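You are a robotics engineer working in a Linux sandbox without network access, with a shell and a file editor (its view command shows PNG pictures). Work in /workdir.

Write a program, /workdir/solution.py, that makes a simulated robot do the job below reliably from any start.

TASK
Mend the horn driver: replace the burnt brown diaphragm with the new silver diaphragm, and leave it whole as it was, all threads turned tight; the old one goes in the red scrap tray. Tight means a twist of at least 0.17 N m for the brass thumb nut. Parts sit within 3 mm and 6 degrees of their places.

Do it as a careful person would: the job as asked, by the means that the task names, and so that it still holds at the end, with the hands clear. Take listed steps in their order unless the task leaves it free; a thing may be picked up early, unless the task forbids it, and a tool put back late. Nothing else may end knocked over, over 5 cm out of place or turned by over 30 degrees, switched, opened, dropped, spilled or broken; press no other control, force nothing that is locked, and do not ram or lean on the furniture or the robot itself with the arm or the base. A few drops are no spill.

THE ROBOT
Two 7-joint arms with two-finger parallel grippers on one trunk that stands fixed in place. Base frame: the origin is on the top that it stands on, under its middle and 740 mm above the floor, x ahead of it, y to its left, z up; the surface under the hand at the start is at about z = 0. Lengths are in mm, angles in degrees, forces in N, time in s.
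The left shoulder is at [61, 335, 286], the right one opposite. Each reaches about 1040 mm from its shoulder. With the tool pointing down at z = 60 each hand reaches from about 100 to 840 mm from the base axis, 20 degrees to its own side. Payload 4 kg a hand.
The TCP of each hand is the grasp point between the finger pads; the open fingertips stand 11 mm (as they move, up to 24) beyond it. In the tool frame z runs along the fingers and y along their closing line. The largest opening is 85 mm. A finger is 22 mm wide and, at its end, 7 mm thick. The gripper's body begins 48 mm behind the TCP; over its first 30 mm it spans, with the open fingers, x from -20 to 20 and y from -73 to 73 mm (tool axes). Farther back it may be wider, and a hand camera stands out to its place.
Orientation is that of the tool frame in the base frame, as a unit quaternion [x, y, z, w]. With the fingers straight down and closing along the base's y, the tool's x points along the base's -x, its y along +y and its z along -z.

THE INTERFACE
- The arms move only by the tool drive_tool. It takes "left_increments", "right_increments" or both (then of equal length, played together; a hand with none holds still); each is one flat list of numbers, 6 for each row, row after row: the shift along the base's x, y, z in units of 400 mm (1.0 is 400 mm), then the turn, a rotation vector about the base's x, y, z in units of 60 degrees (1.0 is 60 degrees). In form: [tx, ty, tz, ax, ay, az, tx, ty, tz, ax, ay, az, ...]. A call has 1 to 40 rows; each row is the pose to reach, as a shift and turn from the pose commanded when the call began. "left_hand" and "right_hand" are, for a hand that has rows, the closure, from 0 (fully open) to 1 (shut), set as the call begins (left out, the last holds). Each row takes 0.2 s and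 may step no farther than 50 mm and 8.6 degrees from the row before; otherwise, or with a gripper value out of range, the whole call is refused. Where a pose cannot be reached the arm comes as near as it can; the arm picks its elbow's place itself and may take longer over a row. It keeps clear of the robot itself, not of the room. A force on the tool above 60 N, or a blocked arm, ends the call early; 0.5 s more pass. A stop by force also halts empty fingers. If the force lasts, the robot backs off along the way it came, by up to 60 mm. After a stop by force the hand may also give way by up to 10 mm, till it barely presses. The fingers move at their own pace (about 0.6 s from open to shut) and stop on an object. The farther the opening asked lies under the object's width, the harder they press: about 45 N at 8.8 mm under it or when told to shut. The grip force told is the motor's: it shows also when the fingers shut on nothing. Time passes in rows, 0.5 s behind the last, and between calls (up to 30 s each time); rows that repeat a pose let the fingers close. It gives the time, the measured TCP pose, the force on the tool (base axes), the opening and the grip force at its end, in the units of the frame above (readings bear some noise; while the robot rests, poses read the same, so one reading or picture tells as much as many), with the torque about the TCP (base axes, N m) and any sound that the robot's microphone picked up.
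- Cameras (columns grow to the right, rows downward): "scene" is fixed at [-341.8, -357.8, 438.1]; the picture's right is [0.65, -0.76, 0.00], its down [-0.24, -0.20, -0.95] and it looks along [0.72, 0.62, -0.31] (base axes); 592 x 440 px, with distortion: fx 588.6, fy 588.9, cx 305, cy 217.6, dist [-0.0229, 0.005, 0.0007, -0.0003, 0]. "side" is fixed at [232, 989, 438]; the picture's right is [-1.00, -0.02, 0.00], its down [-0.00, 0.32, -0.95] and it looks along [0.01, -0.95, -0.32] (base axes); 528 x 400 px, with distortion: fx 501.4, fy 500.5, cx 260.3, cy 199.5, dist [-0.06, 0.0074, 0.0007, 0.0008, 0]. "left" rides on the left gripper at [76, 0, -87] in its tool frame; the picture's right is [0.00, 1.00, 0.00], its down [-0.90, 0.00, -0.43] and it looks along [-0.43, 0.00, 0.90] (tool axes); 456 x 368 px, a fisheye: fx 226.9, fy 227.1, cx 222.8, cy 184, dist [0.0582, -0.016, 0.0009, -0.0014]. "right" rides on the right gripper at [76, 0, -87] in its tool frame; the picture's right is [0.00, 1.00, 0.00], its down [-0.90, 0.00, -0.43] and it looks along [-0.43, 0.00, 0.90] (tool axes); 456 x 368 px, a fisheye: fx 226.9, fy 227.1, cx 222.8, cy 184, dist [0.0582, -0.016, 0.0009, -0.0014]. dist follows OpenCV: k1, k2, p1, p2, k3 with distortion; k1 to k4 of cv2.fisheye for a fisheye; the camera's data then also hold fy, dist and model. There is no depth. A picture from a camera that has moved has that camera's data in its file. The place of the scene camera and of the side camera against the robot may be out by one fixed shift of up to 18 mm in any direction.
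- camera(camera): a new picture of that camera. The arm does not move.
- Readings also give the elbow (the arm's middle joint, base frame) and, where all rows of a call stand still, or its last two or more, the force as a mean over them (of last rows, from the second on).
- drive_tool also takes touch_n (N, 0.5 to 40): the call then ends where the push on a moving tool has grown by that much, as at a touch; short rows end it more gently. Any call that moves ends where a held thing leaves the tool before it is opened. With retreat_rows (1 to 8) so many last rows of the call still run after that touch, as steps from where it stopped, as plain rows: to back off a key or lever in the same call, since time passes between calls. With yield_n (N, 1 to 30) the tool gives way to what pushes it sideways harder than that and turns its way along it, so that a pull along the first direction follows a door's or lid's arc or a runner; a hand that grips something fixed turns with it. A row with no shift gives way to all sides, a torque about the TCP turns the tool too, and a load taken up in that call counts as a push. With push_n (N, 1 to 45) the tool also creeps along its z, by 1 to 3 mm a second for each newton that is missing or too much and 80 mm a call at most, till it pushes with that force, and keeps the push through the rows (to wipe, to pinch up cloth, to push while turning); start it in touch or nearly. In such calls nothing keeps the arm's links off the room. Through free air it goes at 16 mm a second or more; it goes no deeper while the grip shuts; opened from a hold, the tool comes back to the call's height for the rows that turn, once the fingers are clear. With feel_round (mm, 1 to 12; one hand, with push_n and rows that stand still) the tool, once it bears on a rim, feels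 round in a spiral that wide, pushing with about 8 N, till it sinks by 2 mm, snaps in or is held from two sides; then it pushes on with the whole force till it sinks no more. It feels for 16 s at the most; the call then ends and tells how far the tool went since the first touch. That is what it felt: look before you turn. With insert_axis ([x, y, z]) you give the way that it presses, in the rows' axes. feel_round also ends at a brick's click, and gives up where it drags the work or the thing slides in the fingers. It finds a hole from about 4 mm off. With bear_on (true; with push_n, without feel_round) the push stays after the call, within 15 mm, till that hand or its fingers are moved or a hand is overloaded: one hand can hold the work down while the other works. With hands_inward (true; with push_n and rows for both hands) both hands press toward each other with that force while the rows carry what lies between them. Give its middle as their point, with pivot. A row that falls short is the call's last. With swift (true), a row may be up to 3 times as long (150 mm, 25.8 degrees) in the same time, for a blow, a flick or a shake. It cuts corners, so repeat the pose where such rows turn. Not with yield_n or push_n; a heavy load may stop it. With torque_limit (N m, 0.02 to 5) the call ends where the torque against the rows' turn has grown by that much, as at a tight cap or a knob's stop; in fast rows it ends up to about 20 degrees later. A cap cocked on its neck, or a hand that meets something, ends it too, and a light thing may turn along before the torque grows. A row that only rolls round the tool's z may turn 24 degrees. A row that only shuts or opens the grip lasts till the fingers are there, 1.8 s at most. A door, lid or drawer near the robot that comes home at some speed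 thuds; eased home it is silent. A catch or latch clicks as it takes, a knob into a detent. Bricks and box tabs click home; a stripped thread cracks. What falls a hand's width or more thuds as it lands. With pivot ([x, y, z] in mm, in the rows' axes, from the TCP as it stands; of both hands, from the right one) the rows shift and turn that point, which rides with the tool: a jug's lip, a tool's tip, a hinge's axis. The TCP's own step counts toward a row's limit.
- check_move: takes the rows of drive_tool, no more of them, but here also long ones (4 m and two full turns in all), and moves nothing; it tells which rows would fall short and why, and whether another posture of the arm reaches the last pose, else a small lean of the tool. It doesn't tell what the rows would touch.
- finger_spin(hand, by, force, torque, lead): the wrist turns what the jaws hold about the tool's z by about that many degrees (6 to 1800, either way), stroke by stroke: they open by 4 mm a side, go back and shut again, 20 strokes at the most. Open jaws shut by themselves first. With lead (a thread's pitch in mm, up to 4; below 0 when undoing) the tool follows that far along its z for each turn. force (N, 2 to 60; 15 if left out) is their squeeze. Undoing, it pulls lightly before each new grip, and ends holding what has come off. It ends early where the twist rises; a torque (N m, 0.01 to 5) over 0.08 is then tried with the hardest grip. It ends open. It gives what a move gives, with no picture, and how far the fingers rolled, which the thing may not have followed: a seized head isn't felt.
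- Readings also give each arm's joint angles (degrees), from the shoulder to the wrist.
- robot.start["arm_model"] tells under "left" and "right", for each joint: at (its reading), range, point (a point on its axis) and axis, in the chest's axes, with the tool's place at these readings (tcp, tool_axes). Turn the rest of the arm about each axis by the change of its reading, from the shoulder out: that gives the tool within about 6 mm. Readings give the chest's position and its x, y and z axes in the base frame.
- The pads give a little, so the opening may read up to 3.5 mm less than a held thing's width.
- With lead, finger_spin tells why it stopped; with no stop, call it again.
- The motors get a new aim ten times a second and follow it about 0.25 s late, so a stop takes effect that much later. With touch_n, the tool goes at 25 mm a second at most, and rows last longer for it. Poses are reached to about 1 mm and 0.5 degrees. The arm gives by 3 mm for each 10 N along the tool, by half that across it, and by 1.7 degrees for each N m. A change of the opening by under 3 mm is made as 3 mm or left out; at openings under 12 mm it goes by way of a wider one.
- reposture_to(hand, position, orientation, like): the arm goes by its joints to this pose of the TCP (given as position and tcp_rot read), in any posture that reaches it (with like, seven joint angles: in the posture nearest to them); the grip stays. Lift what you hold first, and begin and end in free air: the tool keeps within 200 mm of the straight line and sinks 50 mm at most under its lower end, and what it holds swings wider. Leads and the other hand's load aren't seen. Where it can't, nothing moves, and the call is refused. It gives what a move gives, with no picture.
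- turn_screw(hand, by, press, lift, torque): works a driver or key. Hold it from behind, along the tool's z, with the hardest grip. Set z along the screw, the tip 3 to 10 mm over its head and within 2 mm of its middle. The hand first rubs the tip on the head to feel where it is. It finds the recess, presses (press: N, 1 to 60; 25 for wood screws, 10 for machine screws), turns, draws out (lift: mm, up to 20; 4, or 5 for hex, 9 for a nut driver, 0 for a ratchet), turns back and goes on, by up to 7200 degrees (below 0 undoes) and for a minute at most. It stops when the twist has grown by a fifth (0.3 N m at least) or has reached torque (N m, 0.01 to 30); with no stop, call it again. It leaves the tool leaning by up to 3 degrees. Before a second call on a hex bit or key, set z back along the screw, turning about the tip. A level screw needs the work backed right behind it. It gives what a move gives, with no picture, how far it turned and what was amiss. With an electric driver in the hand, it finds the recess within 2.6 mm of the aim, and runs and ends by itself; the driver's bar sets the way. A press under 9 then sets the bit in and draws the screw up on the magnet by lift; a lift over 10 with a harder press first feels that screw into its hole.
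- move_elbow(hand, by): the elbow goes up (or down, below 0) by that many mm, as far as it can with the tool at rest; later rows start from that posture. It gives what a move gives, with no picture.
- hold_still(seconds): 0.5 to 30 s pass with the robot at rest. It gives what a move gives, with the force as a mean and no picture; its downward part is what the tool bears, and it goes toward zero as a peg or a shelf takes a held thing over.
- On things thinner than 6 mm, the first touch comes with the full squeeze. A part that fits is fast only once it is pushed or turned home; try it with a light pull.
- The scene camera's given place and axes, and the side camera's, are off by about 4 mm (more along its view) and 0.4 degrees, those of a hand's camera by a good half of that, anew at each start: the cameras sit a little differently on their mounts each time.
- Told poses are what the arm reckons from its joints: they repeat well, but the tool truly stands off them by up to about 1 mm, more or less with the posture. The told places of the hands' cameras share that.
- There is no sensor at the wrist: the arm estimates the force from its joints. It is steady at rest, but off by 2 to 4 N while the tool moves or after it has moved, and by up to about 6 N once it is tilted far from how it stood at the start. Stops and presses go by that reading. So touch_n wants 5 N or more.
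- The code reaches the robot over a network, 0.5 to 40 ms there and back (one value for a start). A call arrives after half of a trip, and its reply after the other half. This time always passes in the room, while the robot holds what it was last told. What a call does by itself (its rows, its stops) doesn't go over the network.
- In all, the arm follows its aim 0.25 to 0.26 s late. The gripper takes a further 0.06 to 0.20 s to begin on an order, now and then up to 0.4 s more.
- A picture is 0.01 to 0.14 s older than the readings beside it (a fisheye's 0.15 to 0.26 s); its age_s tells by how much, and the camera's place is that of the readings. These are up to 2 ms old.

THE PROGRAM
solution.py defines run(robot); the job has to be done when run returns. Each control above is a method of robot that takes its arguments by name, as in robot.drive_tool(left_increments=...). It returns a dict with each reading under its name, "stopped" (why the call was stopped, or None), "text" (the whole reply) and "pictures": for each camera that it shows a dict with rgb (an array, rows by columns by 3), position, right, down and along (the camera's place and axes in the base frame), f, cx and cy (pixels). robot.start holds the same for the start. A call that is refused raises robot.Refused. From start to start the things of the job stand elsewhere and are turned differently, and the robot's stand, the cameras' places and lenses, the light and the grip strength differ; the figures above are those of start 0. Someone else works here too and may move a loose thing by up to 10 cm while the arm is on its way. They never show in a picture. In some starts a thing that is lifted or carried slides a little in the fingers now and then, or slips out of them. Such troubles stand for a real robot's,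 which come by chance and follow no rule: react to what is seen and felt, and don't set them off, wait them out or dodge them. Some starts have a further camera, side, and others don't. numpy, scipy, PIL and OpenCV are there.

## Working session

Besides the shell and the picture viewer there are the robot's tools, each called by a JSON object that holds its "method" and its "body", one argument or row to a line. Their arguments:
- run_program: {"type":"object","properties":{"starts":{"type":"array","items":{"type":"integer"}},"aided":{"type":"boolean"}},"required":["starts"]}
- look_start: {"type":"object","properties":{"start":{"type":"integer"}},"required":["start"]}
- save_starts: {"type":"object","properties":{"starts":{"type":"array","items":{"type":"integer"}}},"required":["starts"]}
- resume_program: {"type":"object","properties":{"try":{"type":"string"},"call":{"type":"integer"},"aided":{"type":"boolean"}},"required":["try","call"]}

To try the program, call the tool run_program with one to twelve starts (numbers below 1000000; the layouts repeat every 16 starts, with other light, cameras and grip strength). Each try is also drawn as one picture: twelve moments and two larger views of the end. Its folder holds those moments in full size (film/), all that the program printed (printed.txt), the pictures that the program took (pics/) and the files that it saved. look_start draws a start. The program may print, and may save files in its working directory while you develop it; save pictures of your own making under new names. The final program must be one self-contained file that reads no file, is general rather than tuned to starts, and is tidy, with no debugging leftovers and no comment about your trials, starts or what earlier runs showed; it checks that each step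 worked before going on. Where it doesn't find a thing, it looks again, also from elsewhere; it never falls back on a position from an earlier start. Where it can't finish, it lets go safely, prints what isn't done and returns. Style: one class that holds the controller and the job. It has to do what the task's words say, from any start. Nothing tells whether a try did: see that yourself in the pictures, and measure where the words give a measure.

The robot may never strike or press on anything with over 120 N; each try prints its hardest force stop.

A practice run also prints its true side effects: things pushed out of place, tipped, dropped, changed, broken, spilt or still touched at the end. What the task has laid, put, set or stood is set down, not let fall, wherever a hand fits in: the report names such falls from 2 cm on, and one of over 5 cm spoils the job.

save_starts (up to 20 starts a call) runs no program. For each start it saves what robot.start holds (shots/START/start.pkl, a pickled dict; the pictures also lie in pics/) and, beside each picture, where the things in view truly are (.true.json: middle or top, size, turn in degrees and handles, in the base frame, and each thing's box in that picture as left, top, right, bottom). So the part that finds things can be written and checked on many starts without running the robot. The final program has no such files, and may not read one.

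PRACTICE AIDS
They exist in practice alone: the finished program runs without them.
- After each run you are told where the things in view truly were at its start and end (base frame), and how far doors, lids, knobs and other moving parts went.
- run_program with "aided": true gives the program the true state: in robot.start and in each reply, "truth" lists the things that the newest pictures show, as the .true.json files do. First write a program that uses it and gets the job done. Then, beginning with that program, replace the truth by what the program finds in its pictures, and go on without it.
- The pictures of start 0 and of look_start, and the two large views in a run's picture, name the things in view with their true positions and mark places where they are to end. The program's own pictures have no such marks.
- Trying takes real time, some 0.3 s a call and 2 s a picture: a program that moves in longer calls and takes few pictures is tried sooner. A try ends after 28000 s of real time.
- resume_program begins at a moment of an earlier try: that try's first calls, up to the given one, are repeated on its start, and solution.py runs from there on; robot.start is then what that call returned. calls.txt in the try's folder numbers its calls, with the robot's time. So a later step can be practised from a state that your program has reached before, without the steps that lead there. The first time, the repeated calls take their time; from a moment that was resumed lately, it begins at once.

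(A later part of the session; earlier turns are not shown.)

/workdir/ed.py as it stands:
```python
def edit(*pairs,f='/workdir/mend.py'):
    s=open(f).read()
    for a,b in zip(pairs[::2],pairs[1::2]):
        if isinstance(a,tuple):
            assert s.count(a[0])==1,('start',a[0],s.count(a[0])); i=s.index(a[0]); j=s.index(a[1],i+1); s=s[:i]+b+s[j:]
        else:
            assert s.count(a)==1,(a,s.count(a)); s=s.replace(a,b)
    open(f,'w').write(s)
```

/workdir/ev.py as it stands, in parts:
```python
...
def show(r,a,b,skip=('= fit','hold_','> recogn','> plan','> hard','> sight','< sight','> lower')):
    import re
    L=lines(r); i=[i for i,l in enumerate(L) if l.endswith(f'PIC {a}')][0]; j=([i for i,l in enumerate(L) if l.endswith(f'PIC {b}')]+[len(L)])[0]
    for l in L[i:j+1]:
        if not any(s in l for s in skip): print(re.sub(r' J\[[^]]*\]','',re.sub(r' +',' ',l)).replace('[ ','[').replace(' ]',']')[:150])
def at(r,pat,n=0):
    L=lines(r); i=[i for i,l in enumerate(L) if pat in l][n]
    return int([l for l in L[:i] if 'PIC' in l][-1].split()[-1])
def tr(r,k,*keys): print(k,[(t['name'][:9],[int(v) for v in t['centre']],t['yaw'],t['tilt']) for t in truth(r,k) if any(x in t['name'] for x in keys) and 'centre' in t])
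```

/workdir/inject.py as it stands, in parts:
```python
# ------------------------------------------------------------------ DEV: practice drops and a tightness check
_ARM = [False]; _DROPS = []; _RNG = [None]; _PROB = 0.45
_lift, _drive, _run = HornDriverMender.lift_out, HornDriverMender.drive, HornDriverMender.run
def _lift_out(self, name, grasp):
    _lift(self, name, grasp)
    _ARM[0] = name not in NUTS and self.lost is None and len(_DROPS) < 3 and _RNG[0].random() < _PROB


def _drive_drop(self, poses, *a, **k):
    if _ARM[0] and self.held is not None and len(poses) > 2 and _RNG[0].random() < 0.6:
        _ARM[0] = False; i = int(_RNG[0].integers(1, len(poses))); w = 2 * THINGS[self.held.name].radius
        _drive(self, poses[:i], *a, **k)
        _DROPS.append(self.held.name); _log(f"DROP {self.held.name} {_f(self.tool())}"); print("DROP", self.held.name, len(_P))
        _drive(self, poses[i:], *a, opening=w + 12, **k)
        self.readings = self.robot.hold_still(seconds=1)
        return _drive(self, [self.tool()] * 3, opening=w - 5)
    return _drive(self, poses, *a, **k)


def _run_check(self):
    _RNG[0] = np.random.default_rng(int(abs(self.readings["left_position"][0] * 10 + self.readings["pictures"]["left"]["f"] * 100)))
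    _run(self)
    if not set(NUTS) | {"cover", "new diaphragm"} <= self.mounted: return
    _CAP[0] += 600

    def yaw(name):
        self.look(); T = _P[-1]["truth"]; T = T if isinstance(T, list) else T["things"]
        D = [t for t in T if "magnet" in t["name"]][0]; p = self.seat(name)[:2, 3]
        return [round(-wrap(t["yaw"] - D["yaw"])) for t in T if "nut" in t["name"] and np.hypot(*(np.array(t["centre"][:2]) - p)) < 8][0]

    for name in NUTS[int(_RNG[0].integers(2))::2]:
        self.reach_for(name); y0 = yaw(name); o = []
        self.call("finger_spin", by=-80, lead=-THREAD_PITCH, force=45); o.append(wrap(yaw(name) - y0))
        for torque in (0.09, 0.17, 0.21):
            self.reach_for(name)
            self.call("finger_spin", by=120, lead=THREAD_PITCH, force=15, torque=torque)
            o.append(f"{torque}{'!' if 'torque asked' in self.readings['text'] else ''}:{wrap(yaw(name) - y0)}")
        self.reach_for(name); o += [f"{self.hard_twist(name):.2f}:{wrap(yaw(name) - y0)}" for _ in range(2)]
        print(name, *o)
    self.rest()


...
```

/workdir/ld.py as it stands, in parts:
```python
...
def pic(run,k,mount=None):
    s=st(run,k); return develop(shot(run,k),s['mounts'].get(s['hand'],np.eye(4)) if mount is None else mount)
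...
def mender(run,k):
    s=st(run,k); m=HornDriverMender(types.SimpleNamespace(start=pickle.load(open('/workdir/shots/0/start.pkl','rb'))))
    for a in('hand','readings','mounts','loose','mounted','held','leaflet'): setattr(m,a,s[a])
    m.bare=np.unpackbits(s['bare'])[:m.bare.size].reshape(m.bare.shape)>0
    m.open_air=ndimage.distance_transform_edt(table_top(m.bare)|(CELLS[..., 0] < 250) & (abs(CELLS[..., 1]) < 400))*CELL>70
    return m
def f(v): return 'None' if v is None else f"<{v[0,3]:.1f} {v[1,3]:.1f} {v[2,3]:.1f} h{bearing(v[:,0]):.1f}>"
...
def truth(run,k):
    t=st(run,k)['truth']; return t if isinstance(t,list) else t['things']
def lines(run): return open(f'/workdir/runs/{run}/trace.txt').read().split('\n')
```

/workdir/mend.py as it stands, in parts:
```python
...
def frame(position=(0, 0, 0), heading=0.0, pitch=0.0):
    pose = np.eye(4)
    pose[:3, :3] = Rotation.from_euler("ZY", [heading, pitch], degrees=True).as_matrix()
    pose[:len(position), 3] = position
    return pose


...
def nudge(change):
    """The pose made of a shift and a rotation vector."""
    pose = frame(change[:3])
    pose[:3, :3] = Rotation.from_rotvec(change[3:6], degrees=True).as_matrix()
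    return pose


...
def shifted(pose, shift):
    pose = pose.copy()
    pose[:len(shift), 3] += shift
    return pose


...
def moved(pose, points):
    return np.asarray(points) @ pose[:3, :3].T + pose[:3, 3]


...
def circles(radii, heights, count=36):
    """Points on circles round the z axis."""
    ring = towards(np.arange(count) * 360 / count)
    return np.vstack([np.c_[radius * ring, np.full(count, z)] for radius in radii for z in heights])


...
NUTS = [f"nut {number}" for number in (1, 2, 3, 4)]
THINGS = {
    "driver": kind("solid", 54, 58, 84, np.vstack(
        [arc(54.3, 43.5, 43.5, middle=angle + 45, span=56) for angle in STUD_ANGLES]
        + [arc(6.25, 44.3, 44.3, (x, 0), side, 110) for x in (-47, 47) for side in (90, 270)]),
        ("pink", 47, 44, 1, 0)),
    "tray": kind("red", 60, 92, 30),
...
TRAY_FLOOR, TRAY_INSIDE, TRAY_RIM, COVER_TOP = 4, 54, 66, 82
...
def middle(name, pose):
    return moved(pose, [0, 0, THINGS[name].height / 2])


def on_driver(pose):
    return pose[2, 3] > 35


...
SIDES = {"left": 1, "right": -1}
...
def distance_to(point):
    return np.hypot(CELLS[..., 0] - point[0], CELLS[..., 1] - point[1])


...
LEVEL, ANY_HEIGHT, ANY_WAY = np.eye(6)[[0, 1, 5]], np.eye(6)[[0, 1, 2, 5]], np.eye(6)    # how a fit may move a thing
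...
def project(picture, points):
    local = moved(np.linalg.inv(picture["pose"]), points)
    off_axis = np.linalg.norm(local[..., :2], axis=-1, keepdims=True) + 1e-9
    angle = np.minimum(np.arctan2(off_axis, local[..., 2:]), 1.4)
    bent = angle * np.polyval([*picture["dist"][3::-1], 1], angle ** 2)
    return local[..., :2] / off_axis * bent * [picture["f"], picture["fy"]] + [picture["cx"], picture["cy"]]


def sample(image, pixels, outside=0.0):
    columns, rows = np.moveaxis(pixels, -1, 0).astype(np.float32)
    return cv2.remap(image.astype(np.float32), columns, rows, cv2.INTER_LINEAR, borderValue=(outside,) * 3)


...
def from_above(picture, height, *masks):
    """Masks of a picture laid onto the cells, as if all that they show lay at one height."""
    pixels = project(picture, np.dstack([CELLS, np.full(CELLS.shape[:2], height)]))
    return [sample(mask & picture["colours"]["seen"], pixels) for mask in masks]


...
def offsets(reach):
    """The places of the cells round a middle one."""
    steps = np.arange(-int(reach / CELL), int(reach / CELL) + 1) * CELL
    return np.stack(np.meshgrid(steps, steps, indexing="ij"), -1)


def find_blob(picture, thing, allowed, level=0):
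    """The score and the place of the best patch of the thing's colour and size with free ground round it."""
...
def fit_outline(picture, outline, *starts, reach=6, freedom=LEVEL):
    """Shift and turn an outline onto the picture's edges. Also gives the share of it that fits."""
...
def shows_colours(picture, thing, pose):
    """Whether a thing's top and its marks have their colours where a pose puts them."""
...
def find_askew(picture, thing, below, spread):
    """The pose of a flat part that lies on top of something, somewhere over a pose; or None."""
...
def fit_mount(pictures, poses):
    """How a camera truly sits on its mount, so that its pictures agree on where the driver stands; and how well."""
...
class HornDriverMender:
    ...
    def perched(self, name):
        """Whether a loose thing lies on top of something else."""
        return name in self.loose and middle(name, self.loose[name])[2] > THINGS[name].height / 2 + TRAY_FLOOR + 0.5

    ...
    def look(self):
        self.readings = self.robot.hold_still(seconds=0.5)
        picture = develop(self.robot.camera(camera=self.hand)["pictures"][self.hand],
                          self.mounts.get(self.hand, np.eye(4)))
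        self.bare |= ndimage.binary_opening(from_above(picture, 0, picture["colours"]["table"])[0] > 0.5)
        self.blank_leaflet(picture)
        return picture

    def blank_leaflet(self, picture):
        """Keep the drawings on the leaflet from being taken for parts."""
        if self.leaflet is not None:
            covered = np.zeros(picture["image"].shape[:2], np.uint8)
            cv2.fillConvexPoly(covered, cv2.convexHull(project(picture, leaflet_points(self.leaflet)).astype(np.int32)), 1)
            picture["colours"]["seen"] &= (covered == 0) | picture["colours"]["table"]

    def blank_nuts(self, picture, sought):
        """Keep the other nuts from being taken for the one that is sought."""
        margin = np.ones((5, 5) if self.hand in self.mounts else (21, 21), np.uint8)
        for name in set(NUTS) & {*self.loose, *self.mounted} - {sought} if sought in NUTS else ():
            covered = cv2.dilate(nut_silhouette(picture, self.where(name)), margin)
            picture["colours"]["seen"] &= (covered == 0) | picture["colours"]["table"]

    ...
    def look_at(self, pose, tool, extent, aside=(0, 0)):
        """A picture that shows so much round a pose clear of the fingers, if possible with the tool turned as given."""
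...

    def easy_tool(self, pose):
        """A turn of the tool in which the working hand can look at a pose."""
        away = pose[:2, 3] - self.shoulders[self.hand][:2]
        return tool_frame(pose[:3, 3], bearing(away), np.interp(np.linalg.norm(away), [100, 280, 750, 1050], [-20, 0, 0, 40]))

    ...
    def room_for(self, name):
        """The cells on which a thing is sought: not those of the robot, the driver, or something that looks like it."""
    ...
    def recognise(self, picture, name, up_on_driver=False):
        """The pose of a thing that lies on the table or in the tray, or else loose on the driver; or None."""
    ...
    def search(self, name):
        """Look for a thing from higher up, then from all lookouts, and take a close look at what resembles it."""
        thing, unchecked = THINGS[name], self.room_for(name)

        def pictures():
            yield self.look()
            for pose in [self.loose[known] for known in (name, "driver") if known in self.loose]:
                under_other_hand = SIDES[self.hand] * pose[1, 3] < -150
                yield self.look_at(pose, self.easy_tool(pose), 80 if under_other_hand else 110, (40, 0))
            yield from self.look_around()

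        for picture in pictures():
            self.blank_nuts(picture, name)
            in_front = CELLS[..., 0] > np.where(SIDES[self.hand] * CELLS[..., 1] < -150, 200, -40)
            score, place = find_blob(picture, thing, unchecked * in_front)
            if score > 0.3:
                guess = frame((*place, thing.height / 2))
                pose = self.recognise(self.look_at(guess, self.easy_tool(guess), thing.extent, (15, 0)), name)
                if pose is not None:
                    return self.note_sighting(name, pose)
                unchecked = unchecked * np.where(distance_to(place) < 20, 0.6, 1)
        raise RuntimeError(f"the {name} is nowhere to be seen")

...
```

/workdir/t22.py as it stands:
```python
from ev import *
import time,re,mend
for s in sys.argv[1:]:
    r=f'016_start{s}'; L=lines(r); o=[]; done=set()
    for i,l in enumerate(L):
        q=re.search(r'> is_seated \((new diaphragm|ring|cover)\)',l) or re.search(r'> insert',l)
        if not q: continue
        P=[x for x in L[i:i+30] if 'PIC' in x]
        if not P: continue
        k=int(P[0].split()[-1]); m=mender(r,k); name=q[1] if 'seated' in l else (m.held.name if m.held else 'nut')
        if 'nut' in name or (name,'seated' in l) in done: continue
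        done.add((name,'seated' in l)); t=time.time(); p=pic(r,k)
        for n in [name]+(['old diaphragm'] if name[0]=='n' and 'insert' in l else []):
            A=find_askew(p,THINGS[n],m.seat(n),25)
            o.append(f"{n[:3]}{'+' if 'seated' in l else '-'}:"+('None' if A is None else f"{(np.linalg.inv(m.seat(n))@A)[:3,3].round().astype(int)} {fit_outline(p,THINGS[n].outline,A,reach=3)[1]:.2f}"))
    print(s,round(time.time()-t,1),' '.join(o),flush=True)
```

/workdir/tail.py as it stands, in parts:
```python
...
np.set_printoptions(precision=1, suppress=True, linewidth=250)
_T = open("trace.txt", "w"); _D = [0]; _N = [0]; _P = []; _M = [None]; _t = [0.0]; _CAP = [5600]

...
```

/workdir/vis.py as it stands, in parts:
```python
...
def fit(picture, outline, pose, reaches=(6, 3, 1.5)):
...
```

```bash
cd /workdir && cat > e.py <<'E'
from ed import edit
edit(('def find_askew(','def fit_mount('),'''def find_askew(picture, thing, guide):
    """The pose of a flat part that lies on top of something, about in line with a guiding point; or None."""
    edges = np.minimum(cv2.morphologyEx(picture["image"], cv2.MORPH_GRADIENT, np.ones((3, 3))).sum(2), 60)
    edges *= ndimage.binary_dilation(picture["colours"][thing.colour], iterations=3)
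    tilts = [nudge((0, 0, 0, *tilt)) for tilt in circles([0, 14, 28, 42], [0], 10)[9:]]
    turns = [frame((0, 0, -thing.height / 2), turn) for turn in range(0, 360 // thing.mark[3] if thing.mark else 1, 6)]
    eye, shifts = picture["pose"][:3, 3], np.pad(offsets(18).reshape(-1, 2), [(0, 0), (0, 1)])
    rays = (guide + shifts - eye) / (guide - eye)[2]
    guesses = list(product([tilt @ turn for tilt in tilts for turn in turns], np.arange(10, 95, 7) - eye[2]))
    pixels = project(picture, [moved(pose, thing.outline[:, [0, 1, 5]]) + eye + depth * rays.mean(0) for pose, depth in guesses])
    scores = np.array([sample(edges, pixels + slide).mean(1) for slide in project(picture, guide + shifts) - project(picture, guide)])
    starts = [shifted(guesses[best][0], eye + guesses[best][1] * rays[scores[:, best].argmax()])
              for best in scores.max(0).argsort()[-80:]]
    pose, share = max((fit_outline(picture, thing.outline, start, reach=3, freedom=ANY_WAY) for start in starts),
                      key=lambda fit: fit[1] * shows_colours(picture, thing, fit[0]))
    return pose if share > 0.5 and shows_colours(picture, thing, pose) else None


''',
('    def recognise(','''        if pose is None or thing.outline is None:'''),'''    def recognise(self, picture, name, aloft=None):
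        """The pose of a thing that lies on the table or in the tray, or else on top of something near a pose; or None."""
        thing, allowed, level = THINGS[name], self.room_for(name), 0
        self.surroundings[name] = from_above(picture, 0, picture["colours"]["table"])[0] > 0.5
        self.blank_nuts(picture, name)
        if aloft is not None:
            reach, level = (THINGS["cover"].radius, COVER_TOP) if name in NUTS else (100, 30)
            allowed = distance_to(aloft[:, 3]) < reach
        score, place = find_blob(picture, thing, allowed, level)
        guide = np.r_[place, level + thing.height / 2]
        if level and name not in NUTS:
            return find_askew(picture, thing, guide) if score > 0.1 else None
        pose = frame((*place, level)) if score > 0.35 else None
''',
'find_askew(picture, thing, pose, 12) if','find_askew(picture, thing, guide) if',
'self.recognise(self.look(), name, up_on_driver=True)','self.recognise(self.look(), name, aloft=self.loose["driver"])',
'self.recognise(picture, name, on_driver(expected))','self.recognise(picture, name, expected if self.perched(name) else None)',
'pose[2, 3] - THINGS[name].radius * np.linalg.norm(pose[2, :2])','pose[2, 3] - 0.7 * THINGS[name].extent * np.linalg.norm(pose[2, :2])',
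)
E
python e.py; cat > t30.py <<'E'
from ev import *
import time
for r,ks,name,key in(('019_start67',(109,110,112),'ring','ring'),('016_start54',(65,67,113),'cover','cover'),('016_start48',(113,114),'cover','cover'),('019_start68',(108,),'cover','cover'),('019_start77',(80,),'old diaphragm','burnt')):
  for k in ks:
    m=mender(r,k); p=pic(r,k); m.blank_leaflet(p); T=THINGS[name]; t=time.time(); true=[x for x in truth(r,k) if key in x['name']][0]
    A=m.recognise(p,name,m.loose['driver'] if r[:3]=='019' else frame(true['centre']))
    print(r,k,f(A),A is not None and (middle(name,A),float(np.degrees(np.arccos(A[2,2])).round()),float(fit_outline(p,T.outline,A,reach=3,freedom=ANY_WAY)[1])),round(time.time()-t,1),true['centre'],true['yaw'],true['tilt'],flush=True)
E
sed -i "s/A=find_askew(p,THINGS\[n\],m.seat(n),25)/A=m.recognise(p,n,m.loose['driver'])/" t22.py
(timeout 570 python t30.py > /tmp/a.txt 2>&1 & timeout 570 python t22.py 49 53 56 57 > /tmp/b.txt 2>&1; wait); cat /tmp/a.txt /tmp/b.txt
```

```text
019_start67 109 None False 6.0 [330.0, 65.0, 45.0] -93.0 38
019_start67 110 None False 5.8 [330.0, 65.0, 45.0] -93.0 38
019_start67 112 <330.6 68.4 37.8 h2.6> (array([331.69,  63.08,  44.96]), 37.0, 0.76875) 5.8 [330.0, 65.0, 45.0] -93.0 38
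016_start54 65 <393.0 137.9 12.5 h53.0> (array([394.38, 139.71,  20.21]), 16.0, 0.6875) 5.3 [395.0, 140.0, 19.0] 143.0 16
016_start54 67 <393.0 138.6 12.3 h53.1> (array([394.47, 140.47,  20.  ]), 17.0, 0.69375) 5.3 [395.0, 140.0, 19.0] 143.0 16
016_start54 113 <394.4 138.4 13.9 h52.8> (array([395.76, 140.25,  21.57]), 17.0, 0.775) 6.4 [395.0, 140.0, 19.0] 143.0 16
016_start48 113 <305.2 112.2 14.2 h83.5> (array([308.07, 111.89,  21.62]), 21.0, 0.79375) 5.5 [308.0, 113.0, 22.0] -96.0 21
016_start48 114 <305.5 112.3 14.1 h83.6> (array([308.4 , 111.97,  21.56]), 21.0, 0.80625) 5.7 [308.0, 113.0, 22.0] -96.0 21
019_start68 108 <346.1 127.4 2.5 h2.1> (array([343.37, 127.47,  10.  ]), 20.0, 0.5625) 6.9 [346.0, 128.0, 8.0] -88.0 180
019_start77 80 None False 8.2 [526.0, 137.0, 72.0] 64.0 90
49 6.1 new-:None old-:None new+:[ 1 -1 -1] 0.92 rin-:None rin+:[ 0 -1  0] 0.88 cov-:None cov+:[0 0 0] 0.97
53 5.9 new-:None old-:None new+:[-2 -1  2] 0.85 rin-:None rin+:[ 0  1 -1] 0.86 cov-:None cov+:[0 0 0] 0.88
56 6.2 new+:None new-:None old-:None rin-:None rin+:[ 0  1 -1] 0.88 cov-:None cov+:[ 0  0 -1] 0.94
57 5.9 new-:None old-:None new+:[ 2  1 -1] 0.86 rin-:[-124  -26  -51] 0.44 rin+:[ 1  0 -1] 0.85 cov-:None cov+:[1 0 0] 0.97
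```

```bash
cd /workdir && cat > e.py <<'E'
from ed import edit
edit('''            askew = self.recognise(self.look(), name, aloft=self.loose["driver"])
''','''            askew = self.recognise(self.look_over(self.loose["driver"], 75), name, aloft=self.loose["driver"])
''',
'''                under_other_hand = SIDES[self.hand] * pose[1, 3] < -150
                yield self.look_at(pose, self.easy_tool(pose), 80 if under_other_hand else 110, (40, 0))
''','''                under_other_hand = SIDES[self.hand] * pose[1, 3] < -150
                yield self.look_over(pose, 80 if under_other_hand else 110)
''',
'''                guess = frame((*place, thing.height / 2))
                pose = self.recognise(self.look_at(guess, self.easy_tool(guess), thing.extent, (15, 0)), name)
''','''                pose = self.recognise(self.look_over(frame((*place, thing.height / 2)), thing.extent), name)
''',
'''    def easy_tool(self, pose):''','''    def look_over(self, pose, extent):
        """A picture with more of what lies round a pose."""
        return self.look_at(pose, self.easy_tool(pose), extent, (max(15, 0.4 * extent), 0))

    def easy_tool(self, pose):''')
edit('''    _ARM[0] = name not in NUTS and self.lost is None and len(_DROPS) < 3 and _RNG[0].random() < _PROB
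''','''    _ARM[0] = name not in NUTS and self.lost is None and len(_DROPS) < 4 and _RNG[0].random() < _PROB and self.loose["tray"][0, 3] < 880
''',
'''    if _ARM[0] and self.held is not None and len(poses) > 2 and _RNG[0].random() < 0.6:
        _ARM[0] = False; i = int(_RNG[0].integers(1, len(poses))); w''','''    edge = [i for i in range(1, len(poses)) if _ARM[0] and 15 < np.linalg.norm((poses[min(i + 1, len(poses) - 1)] - self.loose["driver"])[:2, 3]) < 105]
    if edge and self.held is not None and _RNG[0].random() < 0.7:
        _ARM[0] = False; i = int(_RNG[0].choice(edge)); w''',
'''    if not set(NUTS) | {"cover", "new diaphragm"} <= self.mounted: return''','''    if True: return''','_PROB = 0.45','_PROB = 0.55',f='/workdir/inject.py')
E
python e.py; cat mend.py tail.py inject.py | sed 's/_CAP = \[5600\]/_CAP = [480]/' > solution.py; python -c "import solution"; python - <<'E'
from ev import *
import re
for s in (65,69,76,79):
    r=f'019_start{s}'; L=lines(r); o=[]
    for i,l in enumerate(L):
        q=re.search(r'> lift_out \(([^,]+)',l)
        if not q: continue
        k=int([x for x in L[i:i+6] if 'PIC' in x][0].split()[-1]); m=mender(r,k)
        if q[1] in m.mounted: o.append(f"{q[1][:3]} "+'/'.join(f"{fit_outline(pic(r,j),THINGS['driver'].outline,m.loose['driver'])[1]:.2f}" for j in (k-1,k)))
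    print(s,*o)
E
```

```text
65 nut 0.64/0.65 nut 0.46/0.59 nut 0.91/0.57 nut 0.72/1.00 cov 0.79/0.67 rin 0.98/0.75 old 0.98/0.80
69 nut 0.64/0.52 nut 0.62/0.88 nut 0.70/0.68 nut 0.74/0.72 cov 0.78/0.66 rin 0.93/0.75 old 0.99/0.87
76 nut 0.68/0.91 nut 0.93/0.54 nut 0.67/0.71 nut 0.66/0.71 cov 0.80/0.70 rin 0.96/0.75 old 0.99/0.72
79 nut 0.91/0.45 nut 0.79/0.54 nut 0.91/0.61 nut 0.65/0.96 cov 0.76/0.64 rin 0.99/0.80 old 0.97/0.80
```

{"method": "run_program", "body": {
  "starts": [56],
  "aided": true
}}

```text
start 56: the program ran to its end; ended at 481 s after 156 calls; force stops 0; side effects: none; picture: runs/020_start56/film.png
truly, at the start (base frame, mm): horn driver magnet middle [564.0, -61.0, 41.0], turned -34.0 degrees; new silver diaphragm middle [265.0, -120.0, 8.0], turned -149.0 degrees; blue clamp ring middle [564.0, -61.0, 61.0], turned -34.0 degrees; black back cover middle [564.0, -61.0, 74.0], turned -34.0 degrees; brass thumb nut middle [609.0, -52.0, 83.0], turned -34.0 degrees; brass thumb nut middle [556.0, -16.0, 83.0], turned -34.0 degrees; brass thumb nut middle [519.0, -69.0, 83.0], turned -34.0 degrees; brass thumb nut middle [573.0, -106.0, 83.0], turned -34.0 degrees; burnt brown diaphragm middle [564.0, -61.0, 51.0], turned -34.0 degrees; red scrap tray top [853.0, -70.0, 4.0], turned -1.0 degrees; leaflet middle [405.0, 223.0, 133.0], turned 4.0 degrees
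truly, at the end (base frame, mm): horn driver magnet middle [564.0, -61.0, 41.0], turned -34.0 degrees; new silver diaphragm middle [265.0, -120.0, 8.0], turned -149.0 degrees; blue clamp ring middle [564.0, -61.0, 61.0], turned -34.0 degrees; black back cover middle [564.0, -61.0, 74.0], turned -34.0 degrees; brass thumb nut middle [344.0, 38.0, 13.0], turned 166.0 degrees; brass thumb nut middle [555.0, -15.0, 83.0], turned -34.0 degrees; brass thumb nut middle [519.0, -69.0, 83.0], turned -34.0 degrees; brass thumb nut middle [573.0, -106.0, 83.0], turned -34.0 degrees; burnt brown diaphragm middle [564.0, -61.0, 51.0], turned -34.0 degrees; red scrap tray top [853.0, -70.0, 4.0], turned -1.0 degrees; leaflet middle [405.0, 223.0, 133.0], turned 4.0 degrees; red scrap tray middle [853.0, -70.0, 15.0], turned -1.0 degrees
Hitch in 'unscrew nut 1': the nut 1 is not in the fingers
CRASH lution.py", line 1021, in look
    self.readings = self.robot.hold_still(seconds=0.5)
                    ~~~~~~~~~~~~~~~~~~~~~^^^^^^^^^^^^^
  File "solution.py", line 1399, in call
    if _t[0] > _CAP[0]: raise TimeoutError("cap")
                        ^^^^^^^^^^^^^^^^^^^^^^^^^
TimeoutError: cap

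157 calls 29 pics 481s sim 884s real
```

```bash
cd /workdir && python - <<'E'
from ev import *
import re
r='020_start56'
for l in lines(r):
    if 'repos' in l: print(re.sub(r' F\[.*? g\S+','',re.sub(r' +',' ',l))[:130])
k=at(r,'not in the fingers'); show(r,k,40,skip=('= fit','hold_','> plan','move_'))
tr(r,29,'nut')
E
```

```text
 #3 11s repos <378.3 273.5 633.0 h-10.2 t30.0> J[ 9 -10 0 60 0 100 0] {'like': [10, -10, 0, 60, 0, 100, 0]}
 #4 20s repos <378.1 -273.7 632.6 h10.1 t29.9> J[ 11 -10 1 60 0 100 0] {'like': [10, -10, 0, 60, 0, 100, 0]}
 #20 44s repos <377.9 -274.9 632.4 h10.1 t30.0> J[ 9 -10 0 61 0 100 1] {'like': [10, -10, 0, 60, 0, 100, 0]}
 #38 70s repos <377.8 274.6 632.8 h-10.1 t29.9> J[ 12 -10 1 60 0 100 0] {'like': [10, -10, 0, 60, 0, 100, 0]}
 #144 PIC 28
 #145 461s drive <609.5 -51.9 128.2 h136.1 t0.2> F[0.3 -0.5 -2.6] Tz0.14 w22.0 g40.2 
 > set_aside ()
 #147 465s drive <552.2 -21.4 147.5 h95.9 t0.1> F[0.5 -1.4 -1.9] Tz-0.03 w22.0 g39.9 
 #148 468s drive <488.2 13.1 94.0 h50.6 t0.3> F[1.1 0.4 0.2] Tz0.11 w22.0 g40.1 
 #149 470s drive <431.7 45.3 80.7 h10.1 t0.3> F[2. -1.9 -0.9] Tz0.02 w22.0 g39.5 
 #150 473s drive <377.2 81.1 80.7 h-30.0 t0.3> F[1.5 -1.1 -0.5] Tz0.12 w0.0 g32.0 STOP stopped in row 10 (left hand): the held thing left the tool; th
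 ! set_aside the nut 1 is not in the fingers
! unscrew the nut 1 is not in the fingers
> is_seated (nut 1)
 > sight (driver)
 #152 477s drive <503.5 -14.4 145.8 h-37.5 t0.3> F[-0.2 0.1 -0.8] Tz-0.04 w0.0 g32.1 
 #155 PIC 29
 > recognise (pic, driver, None)
 < recognise <564.1 -60.1 0.0 h-33.9 t0.0>
 < sight pic
< is_seated False
#156 481s drive <528.1 -31.7 161.1 h-38.0 t0.4> F[-0.8 0.3 -2.3] Tz0.05 w0.0 g32.1 
Traceback (most recent call last):
 File "solution.py", line 1424, in run
 _M[0].run()
 ~~~~~~~~~^^
 File "solution.py", line 1454, in _run_check
 _run(self)
 ~~~~^^^^^^
 File "solution.py", line 533, in run
 while steps and self.attempt(*steps[0]):
 ~~~~~~~~~~~~^^^^^^^^^^^
 File "solution.py", line 546, in attempt
 self.recover()
 ~~~~~~~~~~~~^^
 File "solution.py", line 773, in recover
 askew = self.recognise(self.look_over(self.loose["driver"], 75), name, aloft=self.loose["driver"])
 ~~~~~~~~~~~~~~^^^^^^^^^^^^^^^^^^^^^^^^^^
 File "solution.py", line 1064, in look_over
 return self.look_at(pose, self.easy_tool(pose), extent, (max(15, 0.4 * extent), 0))
 ~~~~~~~~~~~~^^^^^^^^^^^^^^^^^^^^^^^^^^^^^^^^^^^^^^^^^^^^^^^^^^^^^^^^^^^^^^^^
 File "solution.py", line 1060, in look_at
 return self.look()
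 ~~~~~~~~~^^
 File "solution.py", line 1021, in look
 File "solution.py", line 1399, in call
 if _t[0] > _CAP[0]: raise TimeoutError("cap")
 ^^^^^^^^^^^^^^^^^^^^^^^^^
TimeoutError: cap


29 [('brass thu', [344, 38, 13], 166.0, 180), ('brass thu', [555, -15, 83], -34.0, 0), ('brass thu', [519, -69, 83], -34.0, 0), ('brass thu', [573, -106, 83], -34.0, 0)]
```

```bash
cd /workdir && cat mend.py tail.py inject.py | sed 's/_CAP = \[5600\]/_CAP = [4200]/' > solution.py; python -c "import solution"; cp mend.py mend_021.py
```

```text
(no output)
```

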